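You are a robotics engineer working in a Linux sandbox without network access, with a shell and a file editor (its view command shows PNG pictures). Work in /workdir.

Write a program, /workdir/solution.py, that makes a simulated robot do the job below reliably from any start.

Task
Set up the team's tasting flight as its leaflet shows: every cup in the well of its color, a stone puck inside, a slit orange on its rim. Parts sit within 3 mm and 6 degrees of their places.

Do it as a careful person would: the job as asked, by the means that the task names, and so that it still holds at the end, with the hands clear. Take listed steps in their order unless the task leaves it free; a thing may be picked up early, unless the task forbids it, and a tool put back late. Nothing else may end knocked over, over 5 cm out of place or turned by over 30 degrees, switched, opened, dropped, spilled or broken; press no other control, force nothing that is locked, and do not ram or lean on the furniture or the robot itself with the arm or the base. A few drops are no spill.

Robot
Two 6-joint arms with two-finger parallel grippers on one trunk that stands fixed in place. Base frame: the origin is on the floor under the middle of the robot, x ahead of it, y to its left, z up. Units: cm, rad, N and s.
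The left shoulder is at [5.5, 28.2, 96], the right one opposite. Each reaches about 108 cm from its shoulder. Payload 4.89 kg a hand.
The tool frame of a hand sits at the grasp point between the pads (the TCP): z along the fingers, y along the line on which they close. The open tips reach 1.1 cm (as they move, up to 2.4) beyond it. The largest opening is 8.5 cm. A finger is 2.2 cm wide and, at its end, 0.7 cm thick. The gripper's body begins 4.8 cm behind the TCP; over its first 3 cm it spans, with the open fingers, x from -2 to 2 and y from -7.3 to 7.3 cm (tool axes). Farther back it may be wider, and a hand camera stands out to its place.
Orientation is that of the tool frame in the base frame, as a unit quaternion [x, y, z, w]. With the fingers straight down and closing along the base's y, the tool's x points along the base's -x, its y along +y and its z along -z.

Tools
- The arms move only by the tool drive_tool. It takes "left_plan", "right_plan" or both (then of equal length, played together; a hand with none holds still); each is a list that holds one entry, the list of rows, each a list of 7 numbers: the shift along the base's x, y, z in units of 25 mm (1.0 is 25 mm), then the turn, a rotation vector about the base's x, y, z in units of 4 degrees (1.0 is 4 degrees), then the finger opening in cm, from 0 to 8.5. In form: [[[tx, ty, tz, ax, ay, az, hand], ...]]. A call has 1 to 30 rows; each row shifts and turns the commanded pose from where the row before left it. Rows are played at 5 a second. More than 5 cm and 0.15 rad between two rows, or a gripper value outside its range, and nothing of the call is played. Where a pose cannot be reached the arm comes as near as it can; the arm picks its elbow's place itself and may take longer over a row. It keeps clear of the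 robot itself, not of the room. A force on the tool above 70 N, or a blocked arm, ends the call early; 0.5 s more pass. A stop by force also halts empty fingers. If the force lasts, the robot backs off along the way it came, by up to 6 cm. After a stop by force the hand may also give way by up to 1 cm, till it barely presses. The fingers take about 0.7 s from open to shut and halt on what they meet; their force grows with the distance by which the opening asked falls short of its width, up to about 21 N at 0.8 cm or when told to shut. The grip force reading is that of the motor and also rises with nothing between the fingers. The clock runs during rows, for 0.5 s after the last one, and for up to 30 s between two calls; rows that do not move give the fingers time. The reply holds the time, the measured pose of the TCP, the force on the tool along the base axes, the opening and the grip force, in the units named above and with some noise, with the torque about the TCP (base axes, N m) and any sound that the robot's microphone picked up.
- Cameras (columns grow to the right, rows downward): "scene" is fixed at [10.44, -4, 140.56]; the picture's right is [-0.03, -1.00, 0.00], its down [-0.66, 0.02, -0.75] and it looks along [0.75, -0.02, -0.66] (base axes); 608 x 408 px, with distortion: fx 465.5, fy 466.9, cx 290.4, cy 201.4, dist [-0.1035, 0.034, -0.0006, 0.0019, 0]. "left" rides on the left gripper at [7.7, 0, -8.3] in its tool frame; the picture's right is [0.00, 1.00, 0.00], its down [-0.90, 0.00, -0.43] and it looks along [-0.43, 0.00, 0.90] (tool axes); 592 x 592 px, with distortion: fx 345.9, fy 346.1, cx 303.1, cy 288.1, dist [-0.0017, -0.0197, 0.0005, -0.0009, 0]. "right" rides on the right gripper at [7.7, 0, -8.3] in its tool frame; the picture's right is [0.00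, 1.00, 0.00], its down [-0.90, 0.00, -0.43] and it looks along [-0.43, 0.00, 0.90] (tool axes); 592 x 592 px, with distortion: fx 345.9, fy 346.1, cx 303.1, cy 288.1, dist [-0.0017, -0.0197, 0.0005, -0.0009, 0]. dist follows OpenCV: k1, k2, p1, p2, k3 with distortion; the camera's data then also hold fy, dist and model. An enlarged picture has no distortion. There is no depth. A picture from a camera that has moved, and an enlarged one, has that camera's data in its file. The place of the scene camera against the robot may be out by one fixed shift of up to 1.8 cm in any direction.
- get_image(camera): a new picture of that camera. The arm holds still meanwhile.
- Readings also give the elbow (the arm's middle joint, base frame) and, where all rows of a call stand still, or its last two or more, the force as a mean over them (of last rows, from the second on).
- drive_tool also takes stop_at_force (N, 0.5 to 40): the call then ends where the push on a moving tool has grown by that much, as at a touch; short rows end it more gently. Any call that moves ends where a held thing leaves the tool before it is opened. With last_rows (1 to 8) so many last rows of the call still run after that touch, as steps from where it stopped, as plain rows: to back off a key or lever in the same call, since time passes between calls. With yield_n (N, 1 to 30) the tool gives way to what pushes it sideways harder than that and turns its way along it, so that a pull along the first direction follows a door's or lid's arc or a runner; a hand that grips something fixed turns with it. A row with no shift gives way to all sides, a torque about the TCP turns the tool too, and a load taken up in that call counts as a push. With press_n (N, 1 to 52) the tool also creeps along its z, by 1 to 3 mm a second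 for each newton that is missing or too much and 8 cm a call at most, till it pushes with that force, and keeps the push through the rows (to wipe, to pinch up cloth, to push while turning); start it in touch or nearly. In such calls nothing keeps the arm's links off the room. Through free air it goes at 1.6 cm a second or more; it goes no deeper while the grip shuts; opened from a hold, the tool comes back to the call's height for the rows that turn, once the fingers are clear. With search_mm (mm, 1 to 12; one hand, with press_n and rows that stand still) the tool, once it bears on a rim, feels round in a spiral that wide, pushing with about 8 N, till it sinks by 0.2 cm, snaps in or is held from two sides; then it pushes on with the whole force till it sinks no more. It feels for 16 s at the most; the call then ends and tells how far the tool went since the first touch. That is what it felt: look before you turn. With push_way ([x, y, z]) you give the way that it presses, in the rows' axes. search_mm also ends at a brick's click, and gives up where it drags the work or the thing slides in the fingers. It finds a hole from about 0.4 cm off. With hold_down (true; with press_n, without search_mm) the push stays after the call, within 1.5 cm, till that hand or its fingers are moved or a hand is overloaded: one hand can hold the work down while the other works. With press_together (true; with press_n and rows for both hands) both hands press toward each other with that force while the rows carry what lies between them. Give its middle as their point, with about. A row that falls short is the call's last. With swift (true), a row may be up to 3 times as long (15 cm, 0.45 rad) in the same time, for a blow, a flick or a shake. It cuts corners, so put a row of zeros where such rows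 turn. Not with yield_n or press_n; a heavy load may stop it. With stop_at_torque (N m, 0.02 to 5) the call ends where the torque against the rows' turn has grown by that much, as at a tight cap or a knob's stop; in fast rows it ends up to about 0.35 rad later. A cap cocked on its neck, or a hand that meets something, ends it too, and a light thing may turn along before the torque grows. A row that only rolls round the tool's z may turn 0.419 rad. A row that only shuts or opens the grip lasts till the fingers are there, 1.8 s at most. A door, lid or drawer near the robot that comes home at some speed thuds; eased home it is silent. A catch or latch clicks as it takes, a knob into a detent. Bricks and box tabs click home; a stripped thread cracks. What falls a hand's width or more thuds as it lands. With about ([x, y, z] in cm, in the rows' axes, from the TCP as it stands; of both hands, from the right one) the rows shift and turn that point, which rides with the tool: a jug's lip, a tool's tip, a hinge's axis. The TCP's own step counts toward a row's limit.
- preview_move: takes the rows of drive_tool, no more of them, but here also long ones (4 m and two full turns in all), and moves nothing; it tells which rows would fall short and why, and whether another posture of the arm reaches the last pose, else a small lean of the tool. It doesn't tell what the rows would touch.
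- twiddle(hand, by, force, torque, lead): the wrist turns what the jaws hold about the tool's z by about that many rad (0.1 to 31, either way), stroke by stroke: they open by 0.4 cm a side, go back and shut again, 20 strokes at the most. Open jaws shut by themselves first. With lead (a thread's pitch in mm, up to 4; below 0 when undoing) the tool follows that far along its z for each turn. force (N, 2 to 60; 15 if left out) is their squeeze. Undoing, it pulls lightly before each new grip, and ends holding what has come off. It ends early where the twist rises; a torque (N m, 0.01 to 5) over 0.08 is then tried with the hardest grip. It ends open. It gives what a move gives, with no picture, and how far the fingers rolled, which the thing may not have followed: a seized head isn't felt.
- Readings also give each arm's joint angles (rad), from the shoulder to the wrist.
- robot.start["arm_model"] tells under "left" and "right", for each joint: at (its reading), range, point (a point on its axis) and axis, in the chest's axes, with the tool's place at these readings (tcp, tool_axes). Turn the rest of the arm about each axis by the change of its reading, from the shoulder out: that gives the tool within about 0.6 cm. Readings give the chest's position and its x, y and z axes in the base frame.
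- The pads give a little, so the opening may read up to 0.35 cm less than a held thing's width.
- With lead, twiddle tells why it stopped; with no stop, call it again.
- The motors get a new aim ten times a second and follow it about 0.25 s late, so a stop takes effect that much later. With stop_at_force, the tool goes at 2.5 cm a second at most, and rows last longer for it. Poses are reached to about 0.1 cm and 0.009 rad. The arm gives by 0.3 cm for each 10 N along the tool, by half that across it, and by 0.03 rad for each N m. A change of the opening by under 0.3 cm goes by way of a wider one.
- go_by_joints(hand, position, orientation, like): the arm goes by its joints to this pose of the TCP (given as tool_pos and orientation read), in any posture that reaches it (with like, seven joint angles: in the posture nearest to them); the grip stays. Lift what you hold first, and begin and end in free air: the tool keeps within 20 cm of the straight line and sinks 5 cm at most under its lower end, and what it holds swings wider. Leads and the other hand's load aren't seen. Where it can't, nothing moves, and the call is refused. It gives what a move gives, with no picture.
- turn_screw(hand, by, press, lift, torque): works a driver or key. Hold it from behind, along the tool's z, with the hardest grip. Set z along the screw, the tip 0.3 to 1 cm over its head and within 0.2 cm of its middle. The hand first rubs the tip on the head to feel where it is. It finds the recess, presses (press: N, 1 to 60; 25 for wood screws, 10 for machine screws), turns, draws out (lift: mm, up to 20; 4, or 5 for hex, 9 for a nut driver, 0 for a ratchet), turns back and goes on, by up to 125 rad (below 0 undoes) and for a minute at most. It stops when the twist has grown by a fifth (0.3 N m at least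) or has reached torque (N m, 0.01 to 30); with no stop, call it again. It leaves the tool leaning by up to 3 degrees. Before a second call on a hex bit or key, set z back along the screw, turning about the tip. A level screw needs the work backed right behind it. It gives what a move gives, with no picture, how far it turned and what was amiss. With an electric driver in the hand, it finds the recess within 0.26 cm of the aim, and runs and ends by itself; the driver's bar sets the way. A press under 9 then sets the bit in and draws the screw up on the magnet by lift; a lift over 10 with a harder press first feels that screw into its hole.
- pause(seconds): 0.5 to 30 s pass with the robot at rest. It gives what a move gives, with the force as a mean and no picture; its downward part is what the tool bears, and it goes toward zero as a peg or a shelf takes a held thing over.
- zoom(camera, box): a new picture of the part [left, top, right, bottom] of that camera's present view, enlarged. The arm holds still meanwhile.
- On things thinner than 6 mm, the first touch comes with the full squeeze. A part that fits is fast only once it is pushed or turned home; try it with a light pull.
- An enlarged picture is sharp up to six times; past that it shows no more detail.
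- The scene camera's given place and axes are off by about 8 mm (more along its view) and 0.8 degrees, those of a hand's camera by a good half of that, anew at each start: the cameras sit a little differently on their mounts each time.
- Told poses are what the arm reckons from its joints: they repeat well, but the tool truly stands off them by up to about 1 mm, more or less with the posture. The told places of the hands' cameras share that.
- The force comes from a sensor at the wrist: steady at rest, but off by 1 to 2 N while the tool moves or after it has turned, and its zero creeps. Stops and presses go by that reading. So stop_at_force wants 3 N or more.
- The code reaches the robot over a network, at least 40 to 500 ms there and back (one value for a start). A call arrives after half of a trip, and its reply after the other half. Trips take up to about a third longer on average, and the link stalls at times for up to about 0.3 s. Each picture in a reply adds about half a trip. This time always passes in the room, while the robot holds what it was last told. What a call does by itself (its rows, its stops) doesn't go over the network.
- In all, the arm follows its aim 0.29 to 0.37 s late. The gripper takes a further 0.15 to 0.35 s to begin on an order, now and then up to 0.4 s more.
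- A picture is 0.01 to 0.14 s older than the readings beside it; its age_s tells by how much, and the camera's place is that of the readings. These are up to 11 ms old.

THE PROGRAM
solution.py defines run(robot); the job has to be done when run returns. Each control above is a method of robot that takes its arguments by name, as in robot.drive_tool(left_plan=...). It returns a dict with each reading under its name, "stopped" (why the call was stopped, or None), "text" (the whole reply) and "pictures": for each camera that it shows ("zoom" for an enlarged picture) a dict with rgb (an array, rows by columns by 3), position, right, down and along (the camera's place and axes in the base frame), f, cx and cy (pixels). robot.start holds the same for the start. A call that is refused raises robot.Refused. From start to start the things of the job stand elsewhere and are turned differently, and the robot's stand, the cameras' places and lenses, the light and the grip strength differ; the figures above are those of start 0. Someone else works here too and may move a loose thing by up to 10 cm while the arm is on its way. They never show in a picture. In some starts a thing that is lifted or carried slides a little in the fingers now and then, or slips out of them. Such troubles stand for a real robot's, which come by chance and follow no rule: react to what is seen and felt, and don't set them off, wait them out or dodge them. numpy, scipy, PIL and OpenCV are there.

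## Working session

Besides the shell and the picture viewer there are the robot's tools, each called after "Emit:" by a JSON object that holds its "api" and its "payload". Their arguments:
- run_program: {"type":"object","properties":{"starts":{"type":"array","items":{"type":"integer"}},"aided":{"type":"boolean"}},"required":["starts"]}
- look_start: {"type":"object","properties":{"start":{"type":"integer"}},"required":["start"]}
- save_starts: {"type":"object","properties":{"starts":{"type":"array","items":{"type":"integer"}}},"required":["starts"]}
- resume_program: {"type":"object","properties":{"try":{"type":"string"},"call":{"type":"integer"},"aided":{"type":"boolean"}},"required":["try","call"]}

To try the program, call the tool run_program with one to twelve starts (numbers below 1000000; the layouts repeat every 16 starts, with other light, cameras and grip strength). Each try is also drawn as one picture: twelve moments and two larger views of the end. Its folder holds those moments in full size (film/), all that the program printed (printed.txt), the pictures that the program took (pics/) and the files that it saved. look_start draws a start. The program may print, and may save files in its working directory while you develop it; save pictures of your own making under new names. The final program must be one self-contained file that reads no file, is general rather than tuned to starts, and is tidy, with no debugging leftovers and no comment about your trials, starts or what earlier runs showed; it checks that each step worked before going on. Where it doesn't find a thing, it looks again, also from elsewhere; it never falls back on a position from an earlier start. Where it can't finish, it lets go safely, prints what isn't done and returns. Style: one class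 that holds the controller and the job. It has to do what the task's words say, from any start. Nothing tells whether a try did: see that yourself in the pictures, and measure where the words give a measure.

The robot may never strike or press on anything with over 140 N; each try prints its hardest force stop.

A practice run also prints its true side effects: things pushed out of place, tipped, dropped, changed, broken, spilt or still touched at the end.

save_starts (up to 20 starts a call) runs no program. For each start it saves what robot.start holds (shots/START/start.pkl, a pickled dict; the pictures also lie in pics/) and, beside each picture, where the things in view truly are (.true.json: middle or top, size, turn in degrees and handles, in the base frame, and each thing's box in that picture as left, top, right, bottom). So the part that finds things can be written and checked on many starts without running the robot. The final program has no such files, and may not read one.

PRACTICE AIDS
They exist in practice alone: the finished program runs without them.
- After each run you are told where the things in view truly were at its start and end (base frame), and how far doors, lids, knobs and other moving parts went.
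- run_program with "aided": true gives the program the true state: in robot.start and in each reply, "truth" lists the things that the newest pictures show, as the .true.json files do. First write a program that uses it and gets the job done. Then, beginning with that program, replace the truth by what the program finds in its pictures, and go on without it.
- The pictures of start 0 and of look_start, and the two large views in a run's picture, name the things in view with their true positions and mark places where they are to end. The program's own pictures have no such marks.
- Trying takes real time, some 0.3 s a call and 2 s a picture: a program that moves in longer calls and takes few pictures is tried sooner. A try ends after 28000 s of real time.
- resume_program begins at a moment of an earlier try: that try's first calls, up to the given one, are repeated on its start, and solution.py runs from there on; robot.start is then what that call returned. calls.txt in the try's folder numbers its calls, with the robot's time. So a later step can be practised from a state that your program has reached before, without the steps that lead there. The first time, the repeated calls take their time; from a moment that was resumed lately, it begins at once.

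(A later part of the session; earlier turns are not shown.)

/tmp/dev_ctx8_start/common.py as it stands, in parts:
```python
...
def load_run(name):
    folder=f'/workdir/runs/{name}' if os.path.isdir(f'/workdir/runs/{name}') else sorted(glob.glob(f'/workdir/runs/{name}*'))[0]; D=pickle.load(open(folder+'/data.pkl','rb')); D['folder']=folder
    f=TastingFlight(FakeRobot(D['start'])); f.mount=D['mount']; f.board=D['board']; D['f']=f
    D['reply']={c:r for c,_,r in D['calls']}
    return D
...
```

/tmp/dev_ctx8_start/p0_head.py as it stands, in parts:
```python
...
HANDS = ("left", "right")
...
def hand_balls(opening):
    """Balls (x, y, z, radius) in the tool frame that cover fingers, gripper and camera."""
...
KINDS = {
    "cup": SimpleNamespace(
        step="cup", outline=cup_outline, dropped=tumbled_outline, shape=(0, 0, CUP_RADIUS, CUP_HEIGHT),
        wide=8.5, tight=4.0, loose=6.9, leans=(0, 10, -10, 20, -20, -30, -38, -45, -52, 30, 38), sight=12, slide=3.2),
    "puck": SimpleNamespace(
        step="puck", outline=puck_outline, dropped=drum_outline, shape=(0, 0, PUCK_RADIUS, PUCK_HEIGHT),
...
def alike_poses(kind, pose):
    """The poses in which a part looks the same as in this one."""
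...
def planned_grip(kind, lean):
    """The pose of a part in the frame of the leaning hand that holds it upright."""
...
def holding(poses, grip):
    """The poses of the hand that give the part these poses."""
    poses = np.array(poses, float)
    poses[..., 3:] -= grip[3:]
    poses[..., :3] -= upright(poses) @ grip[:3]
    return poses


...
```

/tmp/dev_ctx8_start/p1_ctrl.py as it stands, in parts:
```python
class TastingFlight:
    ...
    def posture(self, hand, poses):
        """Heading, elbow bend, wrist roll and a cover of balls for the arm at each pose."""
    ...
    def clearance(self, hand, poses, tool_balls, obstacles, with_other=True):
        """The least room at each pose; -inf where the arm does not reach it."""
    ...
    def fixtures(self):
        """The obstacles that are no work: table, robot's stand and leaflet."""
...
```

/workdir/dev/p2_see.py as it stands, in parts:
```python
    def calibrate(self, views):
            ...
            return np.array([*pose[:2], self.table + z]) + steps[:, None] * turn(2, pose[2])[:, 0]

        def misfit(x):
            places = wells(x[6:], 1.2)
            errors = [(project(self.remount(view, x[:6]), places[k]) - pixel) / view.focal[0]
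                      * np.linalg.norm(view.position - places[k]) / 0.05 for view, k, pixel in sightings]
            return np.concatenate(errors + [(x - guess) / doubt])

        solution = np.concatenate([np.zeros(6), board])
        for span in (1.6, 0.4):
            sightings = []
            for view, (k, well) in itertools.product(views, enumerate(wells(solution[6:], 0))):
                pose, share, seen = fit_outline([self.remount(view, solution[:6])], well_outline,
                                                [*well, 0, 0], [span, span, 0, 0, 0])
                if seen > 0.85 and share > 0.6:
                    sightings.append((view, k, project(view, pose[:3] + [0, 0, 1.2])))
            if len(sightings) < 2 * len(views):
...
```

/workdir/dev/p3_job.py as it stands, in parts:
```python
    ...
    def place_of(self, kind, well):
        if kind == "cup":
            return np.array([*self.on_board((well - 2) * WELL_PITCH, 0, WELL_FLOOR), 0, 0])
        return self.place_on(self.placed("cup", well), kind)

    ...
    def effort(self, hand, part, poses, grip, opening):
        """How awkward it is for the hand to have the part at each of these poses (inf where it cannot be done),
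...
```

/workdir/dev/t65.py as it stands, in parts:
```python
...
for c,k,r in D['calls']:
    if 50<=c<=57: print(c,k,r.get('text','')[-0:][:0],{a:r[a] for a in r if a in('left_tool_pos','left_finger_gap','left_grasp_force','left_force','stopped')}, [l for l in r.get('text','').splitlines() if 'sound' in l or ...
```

View /workdir/runs/030_start139/film.png

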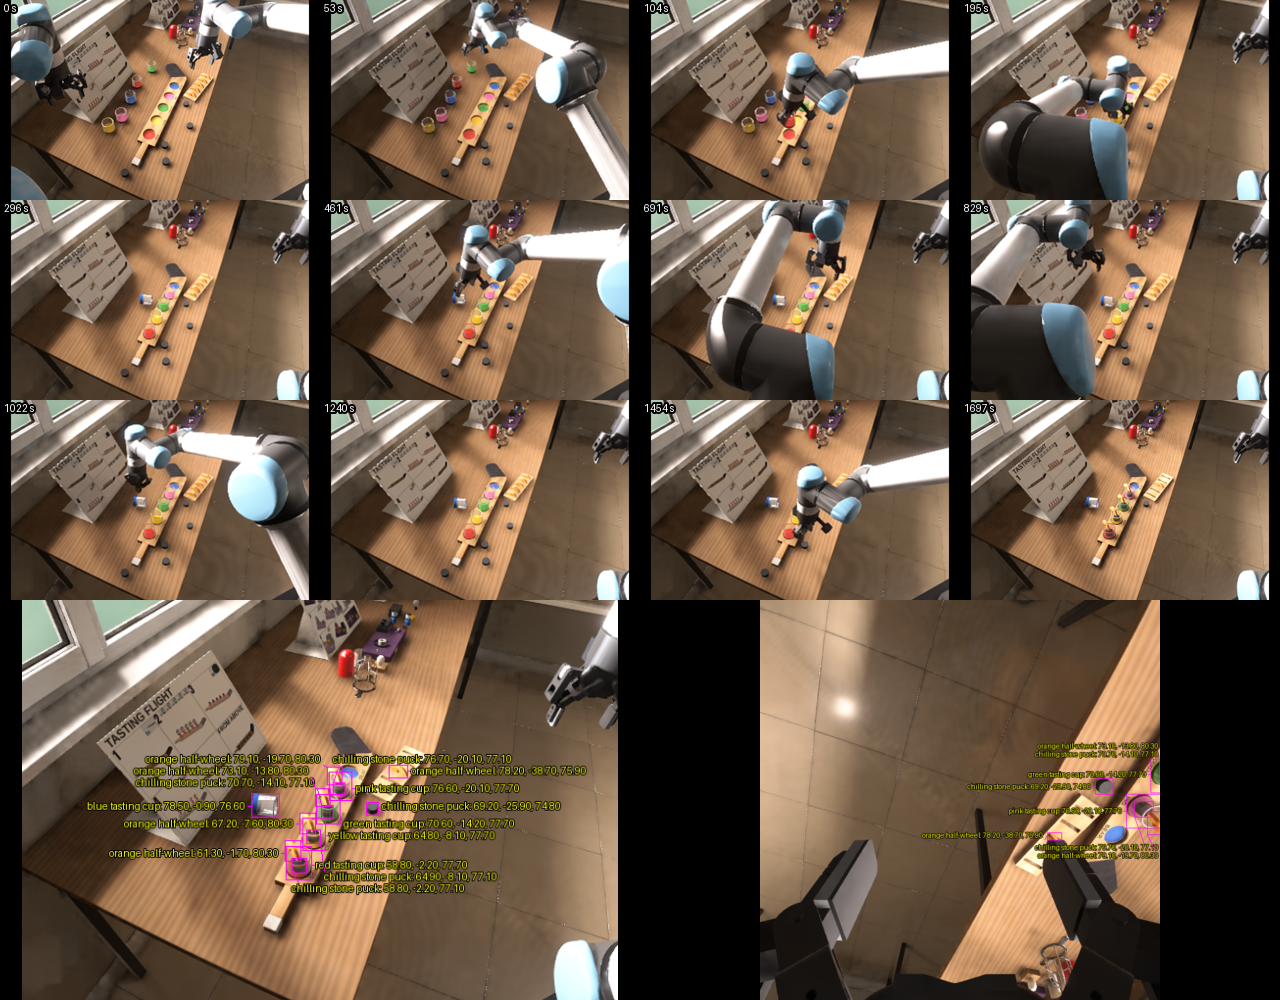

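```bash
cd /workdir/dev; cat > t82.py <<'E'
from common import *
D=load_run('030_start139'); f=D['f']
print(sorted(D['snap']))
snap=pickle.loads(D['snap'][172].replace(b'solution',b'common')) if False else None
import io
class U(pickle.Unpickler):
    pass
snap=pickle.loads(D['snap'][172])
for k,v in snap.items(): setattr(f,k,v)
f.state.update(D['reply'][163] if 'left_tool_pos' in D['reply'][163] else D['reply'][162])
cup=[p for p in f.parts if p.fallen][0]; print(cup, f.leaflet)
goal=f.place_of('cup',4)
starts,goals=alike_poses('cup',cup.pose),alike_poses('cup',goal)
print(starts)
for lean in KINDS['cup'].leans:
  for hand in HANDS:
    grip=planned_grip('cup',lean)
    low=holding(starts,grip)
    t,_=f.effort(hand,cup,starts,grip,8.5); p,_=f.effort(hand,cup,goals,grip,6.9)
    arm=f.posture(hand,low)
    cl=[[round(float(x),1) for x in f.clearance(hand,low,hand_balls(8.5),[s],False)] for s in f.fixtures()[:1]+f.fixtures()[3:]]
    print(lean,hand,'hand lean',low[:,4],'take',t,'put',p.min().round(2),'reached',arm.reached,'bend',arm.bend,'roll',arm.roll,cl)
E
python3 t82.py
```

```text
[0, 24, 39, 55, 62, 77, 94, 111, 120, 172, 224, 276, 328, 380, 432, 484, 537, 574, 596, 618, 633, 649, 664, 678, 692, 706]
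namespace(kind='cup', pose=array([79.22, -5.45, 76.6 , 60.31, 90.  ]), well=None, color=np.int64(4), centred=False, fallen=True) (np.float64(-0.4000000000001833), np.float64(26.79999999999982), 0)
[[ 79.22  -5.45  76.6   60.31  90.  ]
 [ 79.22  -5.45  76.6  240.31 -90.  ]]
0 left hand lean [ 90. -90.] take [inf inf] put inf reached [False False] bend [0. 0.] roll [180.  -0.] [[-inf, -inf], [-inf, -inf]]
0 right hand lean [ 90. -90.] take [inf inf] put 0.0 reached [ True False] bend [73.01 73.01] roll [   0. -180.] [[-16.0, -inf], [16.4, -inf]]
10 left hand lean [100. -80.] take [inf inf] put inf reached [False False] bend [0. 0.] roll [-142.  -38.] [[-inf, -inf], [-inf, -inf]]
10 right hand lean [100. -80.] take [inf inf] put 0.2 reached [ True  True] bend [60.37 84.06] roll [ -17.78 -162.22] [[-19.4, -11.0], [16.3, 16.5]]
-10 left hand lean [  80. -100.] take [inf inf] put inf reached [False False] bend [0. 0.] roll [142.  38.] [[-inf, -inf], [-inf, -inf]]
-10 right hand lean [  80. -100.] take [inf inf] put 0.2 reached [ True  True] bend [84.06 60.37] roll [ 17.78 162.22] [[-11.0, -19.4], [16.5, 16.3]]
20 left hand lean [110. -70.] take [inf inf] put inf reached [False False] bend [0. 0.] roll [-121.56  -58.44] [[-inf, -inf], [-inf, -inf]]
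20 right hand lean [110. -70.] take [inf inf] put 0.4 reached [ True  True] bend [47.56 91.42] roll [ -31.3 -148.7] [[-21.7, -5.2], [16.3, 16.4]]
-20 left hand lean [  70. -110.] take [inf inf] put inf reached [False False] bend [0. 0.] roll [121.56  58.44] [[-inf, -inf], [-inf, -inf]]
-20 right hand lean [  70. -110.] take [inf inf] put 0.4 reached [ True  True] bend [91.42 47.56] roll [ 31.3 148.7] [[-5.2, -21.7], [16.4, 16.3]]
-30 left hand lean [  60. -120.] take [inf inf] put 1.41 reached [False False] bend [0. 0.] roll [110.83  69.17] [[-inf, -inf], [-inf, -inf]]
-30 right hand lean [  60. -120.] take [inf inf] put 0.61 reached [ True  True] bend [94.91 32.91] roll [ 39.96 140.04] [[-2.9, -23.7], [16.3, 16.2]]
-38 left hand lean [  52. -128.] take [inf inf] put 1.0 reached [ True False] bend [16.33  0.  ] roll [105.36  74.64] [[-1.2, -inf], [16.3, -inf]]
-38 right hand lean [  52. -128.] take [inf inf] put 0.77 reached [ True  True] bend [95.44 14.07] roll [ 44.22 135.78] [[-1.2, -25.2], [16.3, 16.2]]
-45 left hand lean [  45. -135.] take [inf inf] put 3.34 reached [ True False] bend [22.5  0. ] roll [101.76  78.24] [[0.3, -inf], [16.2, -inf]]
-45 right hand lean [  45. -135.] take [inf inf] put 0.9 reached [ True False] bend [94.58  0.  ] roll [ 46.56 133.44] [[0.3, -inf], [16.2, -inf]]
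-52 left hand lean [  38. -142.] take [inf inf] put inf reached [ True False] bend [26.99  0.  ] roll [98.82 81.18] [[1.2, -inf], [16.2, -inf]]
-52 right hand lean [  38. -142.] take [inf inf] put 1.04 reached [ True False] bend [92.69  0.  ] roll [ 47.93 132.07] [[1.2, -inf], [16.2, -inf]]
30 left hand lean [120. -60.] take [inf inf] put 5.66 reached [False False] bend [0. 0.] roll [-110.83  -69.17] [[-inf, -inf], [-inf, -inf]]
30 right hand lean [120. -60.] take [inf inf] put 0.61 reached [ True  True] bend [32.91 94.91] roll [ -39.96 -140.04] [[-23.7, 0.3], [16.2, 16.3]]
38 left hand lean [128. -52.] take [inf inf] put 2.45 reached [False  True] bend [ 0.   16.33] roll [-105.36  -74.64] [[-inf, 1.2], [-inf, 16.3]]
38 right hand lean [128. -52.] take [inf inf] put 0.77 reached [ True  True] bend [14.07 95.44] roll [ -44.22 -135.78] [[-25.2, 1.2], [16.2, 16.3]]
```

```bash
cd /workdir; cat dev/mkres.py dev/b_full.py dev/b_drops.py dev/mkb.sh; grep -h "^take cup" runs/029_*/trace.txt | awk '{print}' | grep -v " 0\.  \] ->" | head -20
```

```text
"""usage: mkres.py TRY CALL BODY : builds solution.py that resumes with the class state of that try"""
import sys,base64,subprocess,pickle
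sys.path.insert(0,'/workdir/dev')
from common import *
name,call,body=sys.argv[1],int(sys.argv[2]),sys.argv[3]
D=load_run(name); st={k:v for k,v in D['start'].items() if k not in('truth',)}
st['pictures']={c:{k:v for k,v in p.items() if k!='rgb'} for c,p in st['pictures'].items()}
state={}
for c,_,r in D['calls']:
    if c<=call: state.update(r)
snap=D.get('snap',{}); keys=[k for k in snap if k<=call]
snap=pickle.loads(snap[max(keys)]) if keys else dict(mount=D['mount'],board=D['board'])
blob=base64.b64encode(pickle.dumps(dict(start=st,state=state,snap=snap))).decode()
head=f'''
import base64
SAVED = pickle.loads(base64.b64decode("{blob}"))

def restore(cls, robot):
    flight = cls(SimpleNamespace(start=SAVED["start"]))
    flight.robot = robot
    flight.state.update(SAVED["state"]); flight.state.update(robot.start)
    flight.__dict__.update(SAVED["snap"])
    flight.aim = {{hand: flight.reading(hand) for hand in HANDS}}
    flight.opening = {{hand: min(round(flight.state[hand + "_finger_gap"], 1), OPEN) for hand in HANDS}}
    return flight

def finish(flight):
    open("trace.txt", "w").write("\\n".join(TRACE) + "\\n")
    DATA.update(mount=flight.mount, board=flight.board, start=SAVED["start"])
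    pickle.dump(DATA, open("data.pkl", "wb"))
'''
base=open('/workdir/dev/x_dev.py').read().split('def run(robot)')[0]
open('/workdir/dev/x_res.py','w').write(base+head+open(f'/workdir/dev/{body}.py').read())
subprocess.run(['/workdir/dev/mk.sh','x_res'])

class Clumsy(Traced):
    """Lets parts slip out early in the carry, and stops like the real thing."""
    armed = None
    takes = 0

    def take(self, plan):
        super().take(plan)
        if plan.part.kind == KIND:
            self.takes += 1
            if self.takes in self.when:
                self.armed = self.rng.random() ** 1.5

    def call(self, control, **arguments):
        for hand in HANDS:
            rows = arguments.get(hand + "_plan", [[]])[0]
            if self.armed is not None and self.load[hand] and len(rows) > 3 and sys._getframe(2).f_code.co_name == "travel":
                first = int(self.armed * (len(rows) - 3))
                del rows[first + 3:]
                for row in rows[first:]:
                    row[6] = width_of(self.load[hand].part.kind) + 0.45
                rows += [[0] * 6 + [rows[-1][6]]] * 2 + [[0] * 6 + [self.opening[hand]]] * 3
                TRACE.append(f"DROP {self.load[hand].part.kind} call {self.count + 1} row {first}")
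                self.armed = None
                reply = super().call(control, **arguments)
                return dict(reply, stopped="the held thing left the tool")
        return super().call(control, **arguments)

    def survey(self):
        super().survey()
        T = {tuple(t["centre"]): t for c in sorted(DATA["truth"])[-3:] for t in DATA["truth"][c] if KIND in t["name"]}
        odd = [t for t in T.values() if t["tilt"] > 2 or min(abs(t["centre"][2] - z) for z in (75.9, 80.3, 77.1, 77.7, 76.8, 74.8)) > 0.11]
        TRACE.append("ODD " + "; ".join(f"b{(np.array(t['centre']) - self.on_board(0)) @ turn(2, self.board[2])} y{t['yaw']} t{t['tilt']}" for t in odd))


KIND = "orange"


def run(robot):
    flight = Clumsy(robot)
    flight.rng = np.random.default_rng(int(abs(robot.start["pictures"]["scene"]["f"]) * 1000))
    flight.when = (int(flight.rng.integers(1, 3)), int(flight.rng.integers(4, 7)))
    global KIND
    seed = int(abs(robot.start["pictures"]["scene"]["f"]) * 1000)
    KIND = "orange" if seed in [382500, 365500, 514500, 367400, 429300, 426800] else ("cup", "puck")[seed % 2]
    try:
        flight.work()
    except Exception:
        print(traceback.format_exc()[-400:]); TRACE.append(traceback.format_exc())
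    print("calls", flight.count, "time", flight.state["time_s"])
    open("trace.txt", "w").write("\n".join(TRACE) + "\n")
    DATA.update(mount=flight.mount, board=flight.board, start=robot.start)
    pickle.dump(DATA, open("data.pkl", "wb"))

class Clumsy(Traced):
    armed = None

    def call(self, control, **arguments):
        for hand in HANDS:
            rows = arguments.get(hand + "_plan", [[]])[0]
            if self.armed is not None and self.load[hand] and len(rows) > 3 and sys._getframe(2).f_code.co_name == "travel":
                first = int(self.armed * (len(rows) - 3))
                del rows[first + 3:]
                for row in rows[first:]:
                    row[6] = width_of(self.load[hand].part.kind) + 0.45
                rows += [[0] * 6 + [rows[-1][6]]] * 2 + [[0] * 6 + [self.opening[hand]]] * 3
                TRACE.append(f"DROP {self.load[hand].part.kind} call {self.count + 1} row {first}")
                self.armed = None
                return dict(super().call(control, **arguments), stopped="the held thing left the tool")
        return super().call(control, **arguments)


def run(robot):
    f = Clumsy(robot)
    rng = np.random.default_rng(int(abs(robot.start["pictures"]["scene"]["f"]) * 1000))
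    DATA["cases"] = []
    kind = "cup" if rng.random() < 0.45 else "puck"
    try:
        f.survey()
        if kind == "puck":
            try:
                f.put_all("cup")
            except Trouble:
                f.let_go(); f.survey(); f.put_all("cup")
        known = []
        for k in range(5):
            f.righting = lambda: None
            plan = f.choose(kind, f.wanting(kind))
            if plan is None: break
            known = [p.pose[:2] for p in f.parts if p.kind == kind and p is not plan.part] + known
            try:
                f.take(plan)
                f.armed = rng.random() ** 1.3
                f.approach(plan)
            except Trouble as t:
                TRACE.append(f"TROUBLE {t}")
            f.armed = None
            f.stand(plan.hand, 10)
            f.let_go()
            f.parts = [p for p in f.parts if p is not plan.part]
            views = [f.look(plan.hand)]
            for hand in HANDS: f.park(hand)
            views.append(f.look("scene"))
            T = {tuple(t["centre"]): t for v in views for t in DATA["truth"].get(v.index, []) if kind in t["name"]}
            new = [t for t in T.values() if all(np.linalg.norm(np.array(t["centre"][:2]) - q) > 0.8 for q in known)]
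            known = [np.array(t["centre"][:2]) for t in T.values()]
            TRACE.append(f"FELL {kind} from b{(f.mishaps[0] - f.on_board(0)) @ turn(2, f.board[2])} " + "; ".join(
                f"b{(np.array(t['centre']) - f.on_board(0)) @ turn(2, f.board[2])} t{t['tilt']}" for t in new))
            for t in new:
                spot = np.array([*t["centre"][:2], 76]) + [*rng.uniform(-4, 4, 2), 0]
                hand = f.nearer_hand(spot)
                if t["tilt"] > 2 or t["centre"][2] > (76.9 if kind == "cup" else 74.9):
                    close = f.tour(hand, [(spot, 24, f.heading(hand, spot) + roll, 12) for roll in (-110, 0, 110)])
                    DATA["cases"].append(dict(truth=t, spot=spot, close=[v.index for v in close], snap=f.snapshot()))
                if kind == "cup" and t["tilt"] < 2:
                    f.parts.append(new_part("slice", [*t["centre"][:2], t["centre"][2] + 0.1, 0, 0]))
    except Exception:
        print(traceback.format_exc()[-400:]); TRACE.append(traceback.format_exc())
    open("trace.txt", "w").write("\n".join(TRACE) + "\n")
    DATA.update(mount=f.mount, board=f.board, start=robot.start)
    pickle.dump(DATA, open("data.pkl", "wb"))
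#!/bin/sh
# builds solution.py = parts + tracing + Dropper + the given body
cd /workdir && python3 - "$1" <<'P'
import sys
base=open('dev/x_dev.py').read().split('def run(robot)')[0]
open('dev/x_tmp.py','w').write(base+open('dev/x_drop_body.py').read()+open(f'dev/{sys.argv[1]}.py').read())
P
dev/mk.sh x_tmp
take cup call 40 t94 right lean -30 cost 1.7 [ 92.95   7.97  74.   220.    -0.  ] -> [ 93.18 -15.44  74.9  210.    -0.  ]
take cup call 24 t42 right lean -30 cost 1.8 [103.91 -18.34  74.   200.    -0.  ] -> [ 74.26 -10.61  74.9  210.    -0.  ]
take cup call 169 t369 right lean 38 cost 3.3 [ 52.22  -6.46  76.6  224.06 -90.  ] -> [ 64.8   -8.27  74.9  350.     0.  ]
take cup call 27 t50 right lean -30 cost 1.8 [103.99 -18.36  74.   200.    -0.  ] -> [ 74.28 -10.56  74.9  210.    -0.  ]
take cup call 65 t123 right lean -45 cost 3.3 [108.51 -15.3   74.   210.    -0.  ] -> [ 74.29 -10.58  74.9  250.    -0.  ]
```

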